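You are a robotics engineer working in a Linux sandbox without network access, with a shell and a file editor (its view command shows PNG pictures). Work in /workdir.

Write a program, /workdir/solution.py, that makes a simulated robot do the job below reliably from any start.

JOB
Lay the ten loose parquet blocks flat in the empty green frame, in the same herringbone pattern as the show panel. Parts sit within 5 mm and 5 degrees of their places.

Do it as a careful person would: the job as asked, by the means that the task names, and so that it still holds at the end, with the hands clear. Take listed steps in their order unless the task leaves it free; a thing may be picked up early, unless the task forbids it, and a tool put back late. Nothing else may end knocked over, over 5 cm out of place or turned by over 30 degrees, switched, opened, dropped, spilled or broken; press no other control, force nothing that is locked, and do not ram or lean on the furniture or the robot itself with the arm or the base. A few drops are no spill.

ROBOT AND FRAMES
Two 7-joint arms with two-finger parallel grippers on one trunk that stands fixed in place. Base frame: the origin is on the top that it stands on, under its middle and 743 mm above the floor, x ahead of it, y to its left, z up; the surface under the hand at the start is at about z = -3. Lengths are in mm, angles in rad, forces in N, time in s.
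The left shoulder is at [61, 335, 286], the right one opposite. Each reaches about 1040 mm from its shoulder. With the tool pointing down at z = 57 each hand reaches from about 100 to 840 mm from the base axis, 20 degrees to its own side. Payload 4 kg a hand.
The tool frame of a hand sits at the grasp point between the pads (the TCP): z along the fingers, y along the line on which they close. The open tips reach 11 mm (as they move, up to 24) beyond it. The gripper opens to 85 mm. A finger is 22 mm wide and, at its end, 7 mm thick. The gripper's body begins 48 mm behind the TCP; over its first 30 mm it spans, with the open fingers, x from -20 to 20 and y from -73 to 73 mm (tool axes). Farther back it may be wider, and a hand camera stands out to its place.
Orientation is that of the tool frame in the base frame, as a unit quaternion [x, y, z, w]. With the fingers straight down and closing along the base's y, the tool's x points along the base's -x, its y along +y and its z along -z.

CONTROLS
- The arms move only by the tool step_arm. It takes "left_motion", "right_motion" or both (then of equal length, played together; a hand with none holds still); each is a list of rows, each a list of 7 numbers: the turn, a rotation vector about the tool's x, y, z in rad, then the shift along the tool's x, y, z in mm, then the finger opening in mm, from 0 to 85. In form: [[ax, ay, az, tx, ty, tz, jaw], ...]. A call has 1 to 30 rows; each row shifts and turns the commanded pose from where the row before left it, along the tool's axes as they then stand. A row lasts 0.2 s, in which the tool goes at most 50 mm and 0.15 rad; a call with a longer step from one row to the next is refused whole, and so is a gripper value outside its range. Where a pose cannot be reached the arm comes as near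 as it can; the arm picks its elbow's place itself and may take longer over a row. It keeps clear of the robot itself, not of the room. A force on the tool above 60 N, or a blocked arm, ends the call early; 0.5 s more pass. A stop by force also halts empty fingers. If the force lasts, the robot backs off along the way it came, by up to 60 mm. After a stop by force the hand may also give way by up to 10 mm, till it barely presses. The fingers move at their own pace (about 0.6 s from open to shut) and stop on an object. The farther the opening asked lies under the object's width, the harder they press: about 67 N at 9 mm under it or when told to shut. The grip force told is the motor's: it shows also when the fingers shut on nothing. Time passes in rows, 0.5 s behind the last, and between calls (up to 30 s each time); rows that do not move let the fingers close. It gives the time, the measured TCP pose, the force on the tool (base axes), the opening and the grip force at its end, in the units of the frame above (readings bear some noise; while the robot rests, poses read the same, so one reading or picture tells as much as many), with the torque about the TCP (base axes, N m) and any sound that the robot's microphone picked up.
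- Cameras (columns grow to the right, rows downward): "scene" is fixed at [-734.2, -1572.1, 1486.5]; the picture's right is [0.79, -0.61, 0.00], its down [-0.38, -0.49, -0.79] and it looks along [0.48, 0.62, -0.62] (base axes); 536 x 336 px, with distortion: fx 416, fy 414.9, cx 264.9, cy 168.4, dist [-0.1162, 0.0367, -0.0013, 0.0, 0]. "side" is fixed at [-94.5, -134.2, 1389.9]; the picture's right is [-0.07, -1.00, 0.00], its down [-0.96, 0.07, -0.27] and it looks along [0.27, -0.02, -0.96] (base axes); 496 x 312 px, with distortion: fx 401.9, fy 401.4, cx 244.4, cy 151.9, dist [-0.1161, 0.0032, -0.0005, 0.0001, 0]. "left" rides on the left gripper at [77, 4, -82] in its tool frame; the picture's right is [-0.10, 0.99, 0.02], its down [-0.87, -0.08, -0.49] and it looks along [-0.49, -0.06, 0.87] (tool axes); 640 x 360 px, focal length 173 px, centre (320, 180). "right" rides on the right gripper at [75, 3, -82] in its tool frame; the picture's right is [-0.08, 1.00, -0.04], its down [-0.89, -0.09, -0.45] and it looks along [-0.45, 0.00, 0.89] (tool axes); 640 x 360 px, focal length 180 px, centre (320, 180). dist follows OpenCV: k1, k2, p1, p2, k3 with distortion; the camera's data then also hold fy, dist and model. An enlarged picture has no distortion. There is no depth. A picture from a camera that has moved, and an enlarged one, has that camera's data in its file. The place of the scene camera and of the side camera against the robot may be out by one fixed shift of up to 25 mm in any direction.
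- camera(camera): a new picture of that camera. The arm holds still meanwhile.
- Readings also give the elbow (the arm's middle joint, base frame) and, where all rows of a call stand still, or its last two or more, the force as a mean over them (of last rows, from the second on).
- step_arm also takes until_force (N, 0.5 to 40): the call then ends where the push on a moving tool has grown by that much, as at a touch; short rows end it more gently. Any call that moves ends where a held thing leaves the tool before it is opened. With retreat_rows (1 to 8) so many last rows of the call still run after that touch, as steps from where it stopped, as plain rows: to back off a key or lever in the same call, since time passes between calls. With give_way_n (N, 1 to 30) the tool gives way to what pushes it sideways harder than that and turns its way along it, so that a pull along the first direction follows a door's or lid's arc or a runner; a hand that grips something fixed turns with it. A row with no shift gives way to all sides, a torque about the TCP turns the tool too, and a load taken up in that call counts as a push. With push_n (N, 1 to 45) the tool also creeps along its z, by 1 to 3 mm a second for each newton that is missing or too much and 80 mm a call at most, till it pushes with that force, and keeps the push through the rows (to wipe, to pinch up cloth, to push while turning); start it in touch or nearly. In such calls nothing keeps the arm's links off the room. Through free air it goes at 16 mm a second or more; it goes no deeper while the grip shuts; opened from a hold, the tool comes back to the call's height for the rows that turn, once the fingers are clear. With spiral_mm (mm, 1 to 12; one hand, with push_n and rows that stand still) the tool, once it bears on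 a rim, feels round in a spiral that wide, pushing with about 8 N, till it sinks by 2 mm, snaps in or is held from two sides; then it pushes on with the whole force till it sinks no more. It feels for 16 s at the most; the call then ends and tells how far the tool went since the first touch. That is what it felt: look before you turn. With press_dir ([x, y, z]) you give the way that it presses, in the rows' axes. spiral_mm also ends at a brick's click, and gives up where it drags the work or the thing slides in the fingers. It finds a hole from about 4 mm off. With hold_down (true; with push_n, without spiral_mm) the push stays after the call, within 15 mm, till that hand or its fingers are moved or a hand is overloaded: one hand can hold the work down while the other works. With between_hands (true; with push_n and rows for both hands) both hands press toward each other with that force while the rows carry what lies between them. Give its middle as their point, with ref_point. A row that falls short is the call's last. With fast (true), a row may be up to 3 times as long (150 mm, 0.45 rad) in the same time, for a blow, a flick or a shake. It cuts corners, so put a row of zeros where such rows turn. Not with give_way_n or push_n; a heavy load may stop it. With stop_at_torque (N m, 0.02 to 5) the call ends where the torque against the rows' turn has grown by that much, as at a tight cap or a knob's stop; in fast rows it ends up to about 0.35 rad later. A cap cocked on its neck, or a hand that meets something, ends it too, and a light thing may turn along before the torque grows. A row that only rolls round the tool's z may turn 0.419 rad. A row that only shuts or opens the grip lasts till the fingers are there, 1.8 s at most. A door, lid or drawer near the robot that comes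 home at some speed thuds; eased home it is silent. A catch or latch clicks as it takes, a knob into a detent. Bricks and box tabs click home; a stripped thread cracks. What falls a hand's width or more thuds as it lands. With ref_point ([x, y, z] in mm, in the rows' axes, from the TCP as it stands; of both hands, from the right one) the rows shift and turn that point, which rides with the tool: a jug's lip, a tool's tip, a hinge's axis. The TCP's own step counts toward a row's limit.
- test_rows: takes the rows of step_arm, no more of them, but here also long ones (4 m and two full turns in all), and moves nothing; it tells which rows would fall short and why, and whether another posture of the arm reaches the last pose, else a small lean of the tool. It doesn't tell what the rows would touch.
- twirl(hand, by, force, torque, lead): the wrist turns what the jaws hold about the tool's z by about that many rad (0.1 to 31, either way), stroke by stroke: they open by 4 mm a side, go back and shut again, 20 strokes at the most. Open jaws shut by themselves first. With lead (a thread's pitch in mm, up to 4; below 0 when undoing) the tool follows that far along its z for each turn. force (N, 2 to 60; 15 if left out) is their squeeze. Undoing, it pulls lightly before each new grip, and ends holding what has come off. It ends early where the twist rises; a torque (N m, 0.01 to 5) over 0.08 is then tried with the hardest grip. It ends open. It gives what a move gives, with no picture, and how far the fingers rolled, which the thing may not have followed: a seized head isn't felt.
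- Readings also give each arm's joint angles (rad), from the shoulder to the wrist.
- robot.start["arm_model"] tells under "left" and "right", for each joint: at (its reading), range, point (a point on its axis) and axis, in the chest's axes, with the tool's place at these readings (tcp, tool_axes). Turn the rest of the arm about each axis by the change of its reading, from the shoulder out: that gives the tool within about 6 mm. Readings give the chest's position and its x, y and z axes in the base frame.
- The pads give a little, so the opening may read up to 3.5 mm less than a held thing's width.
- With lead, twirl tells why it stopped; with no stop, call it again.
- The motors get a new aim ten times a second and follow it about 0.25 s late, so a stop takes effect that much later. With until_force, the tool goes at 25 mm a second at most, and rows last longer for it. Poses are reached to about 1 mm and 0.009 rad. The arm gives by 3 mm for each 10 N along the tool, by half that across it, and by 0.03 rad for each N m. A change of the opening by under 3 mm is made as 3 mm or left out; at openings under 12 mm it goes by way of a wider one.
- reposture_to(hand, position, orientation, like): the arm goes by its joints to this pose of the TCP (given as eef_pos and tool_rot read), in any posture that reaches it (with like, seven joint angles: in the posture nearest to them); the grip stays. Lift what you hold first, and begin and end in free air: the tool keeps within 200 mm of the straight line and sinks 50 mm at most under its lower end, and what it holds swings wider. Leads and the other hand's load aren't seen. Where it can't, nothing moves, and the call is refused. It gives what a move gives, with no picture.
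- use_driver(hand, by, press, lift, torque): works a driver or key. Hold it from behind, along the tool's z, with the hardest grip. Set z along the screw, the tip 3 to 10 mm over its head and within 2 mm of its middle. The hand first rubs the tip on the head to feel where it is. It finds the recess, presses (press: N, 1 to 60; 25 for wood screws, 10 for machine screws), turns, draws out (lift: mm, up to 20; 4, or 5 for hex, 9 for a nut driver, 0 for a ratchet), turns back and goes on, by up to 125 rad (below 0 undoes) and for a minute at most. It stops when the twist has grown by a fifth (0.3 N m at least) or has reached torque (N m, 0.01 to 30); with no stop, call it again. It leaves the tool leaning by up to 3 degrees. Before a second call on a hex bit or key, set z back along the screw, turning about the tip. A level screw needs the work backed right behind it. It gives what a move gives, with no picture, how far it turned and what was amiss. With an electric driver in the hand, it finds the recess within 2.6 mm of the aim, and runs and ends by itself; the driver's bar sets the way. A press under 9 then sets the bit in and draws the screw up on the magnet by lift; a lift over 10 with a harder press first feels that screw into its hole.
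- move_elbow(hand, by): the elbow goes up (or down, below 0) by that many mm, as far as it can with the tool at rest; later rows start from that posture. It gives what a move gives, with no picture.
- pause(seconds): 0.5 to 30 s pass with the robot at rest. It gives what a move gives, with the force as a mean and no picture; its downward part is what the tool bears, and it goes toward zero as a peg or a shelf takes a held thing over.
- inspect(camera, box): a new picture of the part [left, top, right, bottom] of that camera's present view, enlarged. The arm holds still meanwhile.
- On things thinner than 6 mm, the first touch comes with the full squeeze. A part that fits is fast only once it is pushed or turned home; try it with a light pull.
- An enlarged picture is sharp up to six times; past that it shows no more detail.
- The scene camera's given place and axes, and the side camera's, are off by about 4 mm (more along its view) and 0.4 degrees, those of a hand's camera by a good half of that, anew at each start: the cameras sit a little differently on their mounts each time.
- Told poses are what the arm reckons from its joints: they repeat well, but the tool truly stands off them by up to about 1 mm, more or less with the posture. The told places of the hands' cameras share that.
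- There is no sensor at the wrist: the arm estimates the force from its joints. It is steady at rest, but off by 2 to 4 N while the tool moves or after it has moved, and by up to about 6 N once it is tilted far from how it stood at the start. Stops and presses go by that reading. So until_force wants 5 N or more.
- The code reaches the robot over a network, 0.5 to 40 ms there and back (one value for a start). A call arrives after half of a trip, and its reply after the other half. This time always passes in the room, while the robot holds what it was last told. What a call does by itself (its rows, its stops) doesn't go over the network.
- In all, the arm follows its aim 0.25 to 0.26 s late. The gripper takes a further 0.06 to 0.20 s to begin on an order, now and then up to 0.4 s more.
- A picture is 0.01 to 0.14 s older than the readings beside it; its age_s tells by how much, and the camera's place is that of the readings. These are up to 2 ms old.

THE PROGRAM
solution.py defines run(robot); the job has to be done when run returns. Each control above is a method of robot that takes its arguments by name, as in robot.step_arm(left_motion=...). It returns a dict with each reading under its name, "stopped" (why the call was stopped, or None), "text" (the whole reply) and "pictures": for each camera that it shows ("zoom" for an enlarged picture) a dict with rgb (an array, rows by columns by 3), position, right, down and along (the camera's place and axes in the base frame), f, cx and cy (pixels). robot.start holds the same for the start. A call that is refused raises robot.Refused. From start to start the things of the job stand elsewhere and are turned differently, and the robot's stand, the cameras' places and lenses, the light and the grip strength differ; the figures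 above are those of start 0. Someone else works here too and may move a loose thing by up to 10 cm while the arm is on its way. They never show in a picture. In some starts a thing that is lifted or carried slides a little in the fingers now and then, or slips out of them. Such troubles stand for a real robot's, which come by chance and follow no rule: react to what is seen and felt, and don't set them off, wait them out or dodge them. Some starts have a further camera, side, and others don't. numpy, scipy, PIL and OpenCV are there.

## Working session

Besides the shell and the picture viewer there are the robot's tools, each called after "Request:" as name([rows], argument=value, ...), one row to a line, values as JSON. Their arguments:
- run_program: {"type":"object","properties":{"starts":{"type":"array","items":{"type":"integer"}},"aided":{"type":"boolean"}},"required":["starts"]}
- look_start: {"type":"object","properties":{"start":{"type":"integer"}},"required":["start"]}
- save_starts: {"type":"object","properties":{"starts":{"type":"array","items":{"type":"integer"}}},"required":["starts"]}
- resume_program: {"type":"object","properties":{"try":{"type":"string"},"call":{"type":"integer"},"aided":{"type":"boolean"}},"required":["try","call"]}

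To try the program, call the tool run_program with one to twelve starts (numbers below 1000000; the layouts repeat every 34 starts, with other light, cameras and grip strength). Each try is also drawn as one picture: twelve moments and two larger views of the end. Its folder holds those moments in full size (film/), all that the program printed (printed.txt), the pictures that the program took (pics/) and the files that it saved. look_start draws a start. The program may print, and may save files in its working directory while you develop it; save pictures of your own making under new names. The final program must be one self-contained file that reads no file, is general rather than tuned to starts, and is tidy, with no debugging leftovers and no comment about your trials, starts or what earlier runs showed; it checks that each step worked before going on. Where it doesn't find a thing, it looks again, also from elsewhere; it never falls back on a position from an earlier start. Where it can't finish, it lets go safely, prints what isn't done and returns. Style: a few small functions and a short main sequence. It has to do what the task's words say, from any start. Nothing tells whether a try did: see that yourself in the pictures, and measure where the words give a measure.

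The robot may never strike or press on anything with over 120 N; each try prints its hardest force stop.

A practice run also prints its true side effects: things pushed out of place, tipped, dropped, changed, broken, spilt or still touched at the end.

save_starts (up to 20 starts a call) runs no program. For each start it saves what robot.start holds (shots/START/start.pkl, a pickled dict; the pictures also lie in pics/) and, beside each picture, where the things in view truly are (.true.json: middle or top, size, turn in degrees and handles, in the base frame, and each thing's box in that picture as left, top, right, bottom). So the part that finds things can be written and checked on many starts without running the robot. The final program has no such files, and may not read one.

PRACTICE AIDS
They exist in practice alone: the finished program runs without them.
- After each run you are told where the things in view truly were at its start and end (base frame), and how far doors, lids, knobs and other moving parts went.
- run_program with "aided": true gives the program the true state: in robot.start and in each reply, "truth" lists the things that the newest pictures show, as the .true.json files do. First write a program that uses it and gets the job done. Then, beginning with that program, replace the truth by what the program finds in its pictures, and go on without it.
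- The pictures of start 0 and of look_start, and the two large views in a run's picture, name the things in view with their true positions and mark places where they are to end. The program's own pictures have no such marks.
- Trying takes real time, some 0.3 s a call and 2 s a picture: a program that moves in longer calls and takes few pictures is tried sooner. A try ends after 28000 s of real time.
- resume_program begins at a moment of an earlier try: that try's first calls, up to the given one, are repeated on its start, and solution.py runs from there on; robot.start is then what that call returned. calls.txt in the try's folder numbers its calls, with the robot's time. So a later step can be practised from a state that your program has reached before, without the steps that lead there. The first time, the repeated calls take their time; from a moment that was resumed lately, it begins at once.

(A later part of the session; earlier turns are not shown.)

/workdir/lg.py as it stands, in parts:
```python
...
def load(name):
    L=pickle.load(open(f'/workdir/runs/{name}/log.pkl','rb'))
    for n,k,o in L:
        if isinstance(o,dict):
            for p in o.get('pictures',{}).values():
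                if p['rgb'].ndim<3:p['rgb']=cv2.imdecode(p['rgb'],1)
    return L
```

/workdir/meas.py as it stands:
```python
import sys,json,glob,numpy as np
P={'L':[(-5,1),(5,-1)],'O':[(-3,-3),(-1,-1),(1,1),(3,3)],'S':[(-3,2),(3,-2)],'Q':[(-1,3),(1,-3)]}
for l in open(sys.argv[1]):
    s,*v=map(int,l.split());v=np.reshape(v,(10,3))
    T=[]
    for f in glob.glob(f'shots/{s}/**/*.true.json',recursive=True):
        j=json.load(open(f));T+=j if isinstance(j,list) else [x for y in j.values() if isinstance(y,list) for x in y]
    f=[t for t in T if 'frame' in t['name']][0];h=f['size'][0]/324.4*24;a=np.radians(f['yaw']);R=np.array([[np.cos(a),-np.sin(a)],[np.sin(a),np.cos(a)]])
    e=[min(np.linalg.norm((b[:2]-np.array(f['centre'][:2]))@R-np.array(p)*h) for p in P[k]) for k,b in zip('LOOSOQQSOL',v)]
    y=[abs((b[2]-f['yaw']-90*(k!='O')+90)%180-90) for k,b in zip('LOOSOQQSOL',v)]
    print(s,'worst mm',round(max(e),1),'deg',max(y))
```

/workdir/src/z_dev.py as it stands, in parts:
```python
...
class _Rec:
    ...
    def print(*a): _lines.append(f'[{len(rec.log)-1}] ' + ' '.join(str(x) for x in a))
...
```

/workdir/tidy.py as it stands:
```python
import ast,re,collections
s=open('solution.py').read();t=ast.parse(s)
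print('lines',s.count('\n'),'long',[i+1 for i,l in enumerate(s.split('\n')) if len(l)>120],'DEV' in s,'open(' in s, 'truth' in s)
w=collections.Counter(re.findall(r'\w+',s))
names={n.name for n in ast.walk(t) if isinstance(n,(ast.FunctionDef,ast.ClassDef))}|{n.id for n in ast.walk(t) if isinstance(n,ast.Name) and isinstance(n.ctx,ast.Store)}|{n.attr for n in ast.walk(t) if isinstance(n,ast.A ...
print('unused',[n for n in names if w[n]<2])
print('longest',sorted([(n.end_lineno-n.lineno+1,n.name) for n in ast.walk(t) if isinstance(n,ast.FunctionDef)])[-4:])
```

```bash
cd /workdir && cat > m028.txt <<'E'
102397 314 -14 4 254 175 -86 355 87 -86 287 34 4 304 131 94 400 138 4 260 80 4 373 184 4 407 40 94 347 230 4
102432 579 -77 85 535 26 -5 428 -64 -5 386 16 85 375 -108 175 437 35 -95 473 -117 85 524 -97 -95 482 -19 -5 334 -4 -95
102467 285 -29 7 375 30 97 214 158 97 334 173 -173 267 116 -83 365 128 -173 225 62 7 255 18 7 321 74 -83 306 218 -173
102502 326 107 -179 279 13 -89 231 59 -89 349 61 -179 376 -81 -89 375 14 -179 233 -35 -179 257 -82 1 326 -33 -89 281 -129 -179
102537 292 -399 -180 290 -258 90 385 -351 90 360 -211 -180 244 -212 -90 383 -257 -180 244 -305 -180 268 -351 -180 337 -304 -90 337 -165 -180
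102572 448 270 141 349 227 -129 357 160 -129 272 167 141 342 293 -129 283 219 141 425 167 -39 435 219 141 366 92 -129 261 114 141
102607 319 111 -1 315 -40 -91 366 -92 89 343 61 -1 216 62 -91 366 10 -1 214 -38 -1 238 -89 179 265 11 -91 263 -140 -1
102642 574 -52 -95 375 -86 -4 481 4 175 524 -74 -95 429 -40 175 474 -92 -95 436 56 85 386 36 -95 533 48 -5 336 15 -95
102677 357 -145 -175 318 -243 -85 267 -201 95 303 -338 5 369 -285 95 411 -234 5 276 -294 -175 384 -190 5 421 -328 95 331 -382 5
102712 299 -98 -176 290 56 93 236 104 -87 365 112 -177 344 8 -87 242 2 3 392 63 -177 271 -47 -177 399 -40 -86 337 161 3
102747 279 154 180 278 307 90 329 257 91 254 206 0 228 357 -90 381 308 -180 228 256 0 354 358 0 380 207 -89 330 408 -180
E
cmp solution.py final_v4.py && echo same; python3 meas.py m027.txt; python3 meas.py m028.txt
echo; cat runs/02[578]_start*/printed.txt | sed 's/left\b hand/X hand/;s/right hand$/X hand/' | sort | uniq -c
echo tries with slips: $(grep -lE "slipped|left the tool" runs/02[578]_start*/printed.txt | wc -l); ls -d runs/02[578]_start* | wc -l; for d in runs/02[578]_start*; do cmp -s $d/solution.py solution.py || echo differs $d; done
```

```text
same
102008 worst mm 3.5 deg 0.0
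102045 worst mm 3.8 deg 1.0
102080 worst mm 2.6 deg 1.0
102115 worst mm 3.1 deg 0.0
102397 worst mm 3.0 deg 0.0
102432 worst mm 3.6 deg 0.0
102467 worst mm 2.9 deg 0.0
102502 worst mm 3.1 deg 0.0
102537 worst mm 3.3 deg 0.0
102572 worst mm 3.2 deg 0.0
102607 worst mm 2.5 deg 0.0
102642 worst mm 3.7 deg 1.0
102677 worst mm 3.3 deg 0.0
102712 worst mm 3.7 deg 1.0
102747 worst mm 3.3 deg 1.0

     34 All ten blocks are laid as the panel shows.
      1 Looking again: a block does not lie flat in the frame
     10 Looking again: a block is not where it was
     35 Looking again: a block slipped out of the X hand
      3 Looking again: something is in the way of a block
      2 Looking again: the right arm was stopped: stopped (right hand): the held thing left the tool; the commanded pose is now the measured one
tries with slips: 14
34Traceback (most recent call last):
  File "/workdir/meas.py", line 8, in <module>
    f=[t for t in T if 'frame' in t['name']][0];h=f['size'][0]/324.4*24;a=np.radians(f['yaw']);R=np.array([[np.cos(a),-np.sin(a)],[np.sin(a),np.cos(a)]])
      ~~~~~~~~~~~~~~~~~~~~~~~~~~~~~~~~~~~~~~^^^
IndexError: list index out of range
```

View /workdir/runs/028_start102607/film.png

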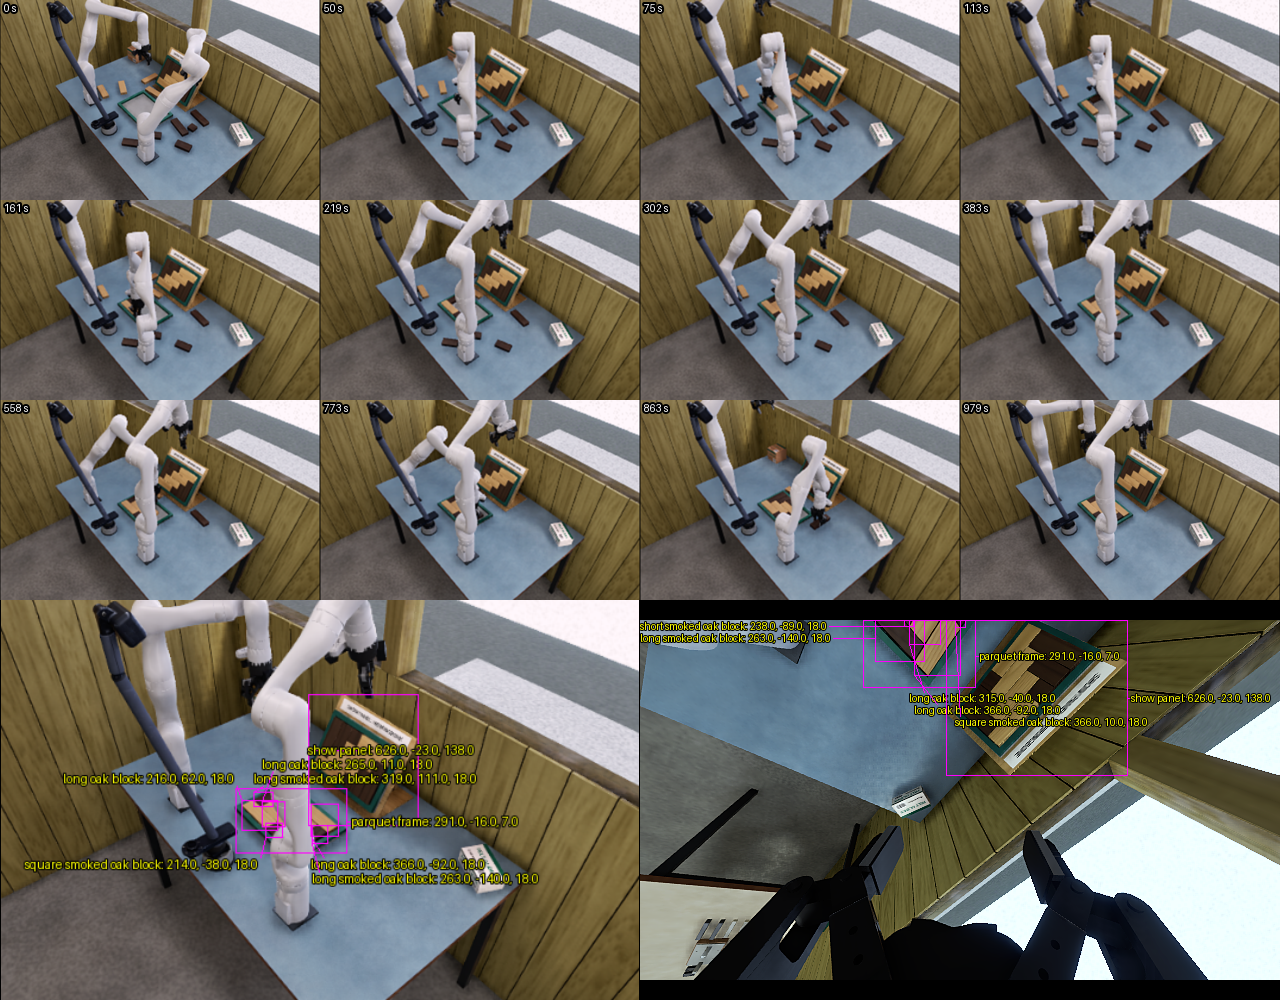

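```bash
cd /workdir && tail -6 m027.txt > /tmp/m.txt && python3 meas.py /tmp/m.txt
python3 - <<'E'
import glob,json,pickle,os
for d in sorted(glob.glob('shots/*')):
    s=int(d[6:])
    if s%34!=14: continue
    T=[]
    for f in glob.glob(d+'/**/*.true.json',recursive=True):
        j=json.load(open(f));T+=j if isinstance(j,list) else [x for y in j.values() if isinstance(y,list) for x in y]
    print(s,{(t['name'],tuple(t['centre']),tuple(t['size']),t['yaw']) for t in T if 'frame' in t['name'] or 'panel' in t['name']})
print([d for d in glob.glob('runs/*_start*') if int(d.split('start')[1])%34==14])
E
for s in 102607 102712; do echo == $s; grep -n -B2 -A4 "left the tool" runs/028_start$s/calls.txt | cut -c1-170 | head -60; done; head -5 runs/028_start102712/calls.txt | cut -c1-200
```

```text
102185 worst mm 2.1 deg 1.0
102221 worst mm 2.9 deg 1.0
102256 worst mm 2.5 deg 1.0
102291 worst mm 3.8 deg 1.0
102326 worst mm 2.9 deg 0.0
102362 worst mm 3.2 deg 0.0
102150 {('show panel', (610.0, 205.0, 127.0), (351.0, 205.0, 262.0), -93.0)}
116 {('parquet frame', (275.0, 220.0, 10.0), (346.0, 243.0, 28.0), -93.0), ('show panel', (610.0, 205.0, 127.0), (351.0, 205.0, 262.0), -93.0)}
14 {('parquet frame', (275.0, 220.0, 10.0), (346.0, 243.0, 28.0), -93.0), ('show panel', (610.0, 205.0, 127.0), (351.0, 205.0, 262.0), -93.0)}
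['runs/012_start14', 'runs/005_start14', 'runs/027_start102150', 'runs/017_start116', 'runs/022_start51286']
== 102607
== 102712
1 1.0 s step_arm
2 2.1 s step_arm
3 4.6 s reposture_to
4 6.9 s reposture_to
5 7.6 s step_arm
```

View /workdir/runs/027_start102150/film.png

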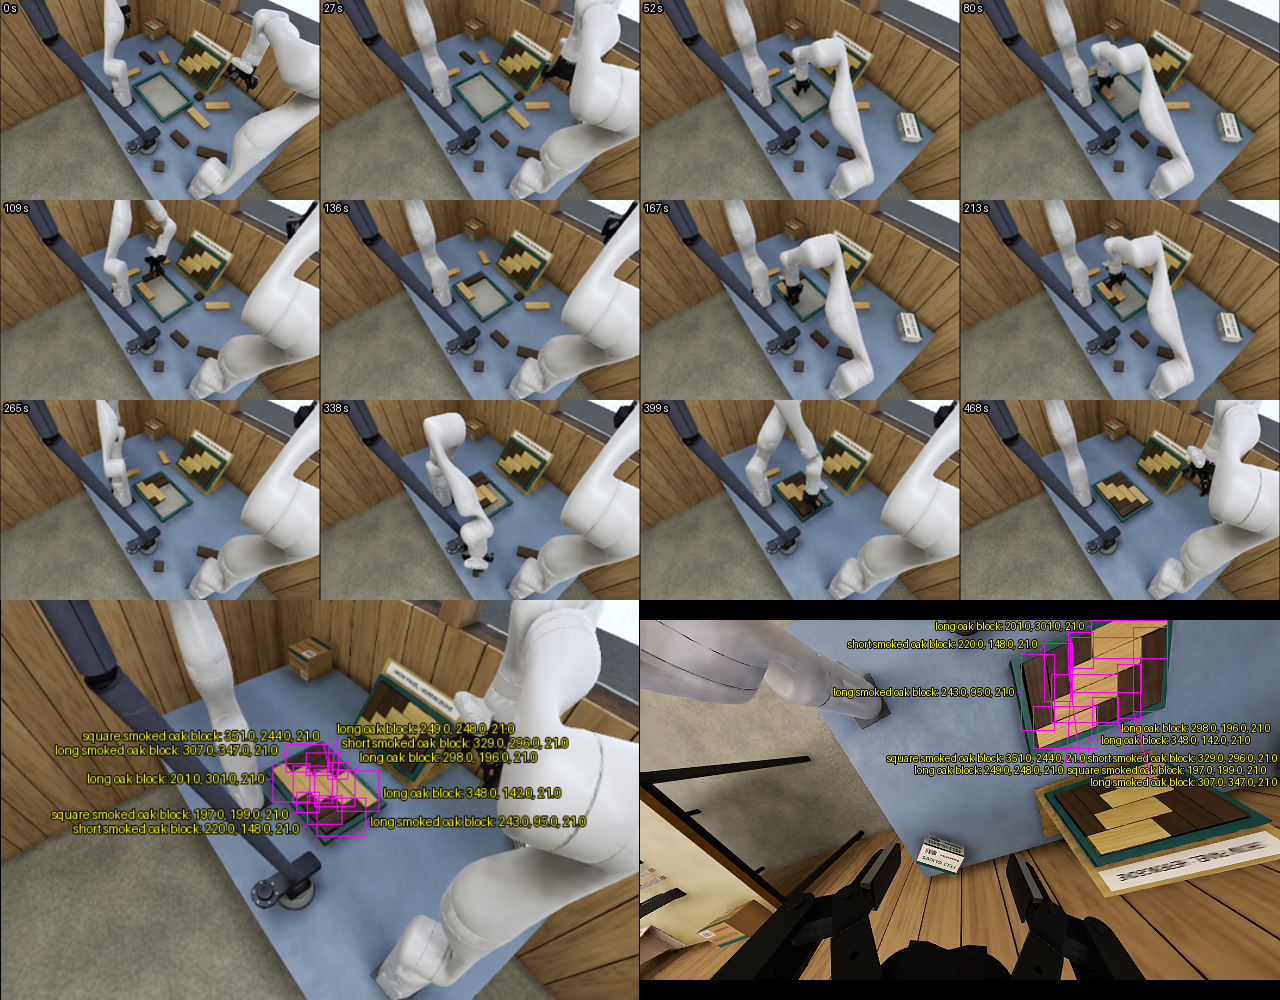

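```bash
cd /workdir && grep ^102150 m027.txt | sed 's/^102150/14/' > /tmp/m.txt && python3 meas.py /tmp/m.txt
cmp solution.py final_v4.py && cmp solution.py runs/028_start102747/solution.py && echo "same as tried"; python3 tidy.py
grep -nE "open\(|pickle|truth|DEV|imwrite|sleep|\.load|start [0-9]" solution.py; grep -n "print(" solution.py; grep -nE "^(import|from) " solution.py
```

```text
14 worst mm 3.2 deg 0.0
same as tried
lines 1558 long [] False False False
unused []
longest [(27, 'map_table'), (28, 'ease_in'), (31, 'find_stray'), (37, 'route')]
1534:            print(f"Looking again: {setback}")
1555:        print("All ten blocks are laid as the panel shows.")
1558:        print(f"Not done: {len(site.laid)} of the ten blocks are laid, and the pattern is not confirmed.")
5:from collections import Counter
6:from contextlib import suppress
7:from dataclasses import dataclass, replace
8:from functools import partial
9:from itertools import product
11:import cv2
12:import numpy as np
13:from numpy.linalg import inv, norm
14:from scipy import ndimage
15:from scipy.optimize import least_squares
16:from scipy.sparse.csgraph import dijkstra
17:from scipy.spatial.transform import Rotation
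```

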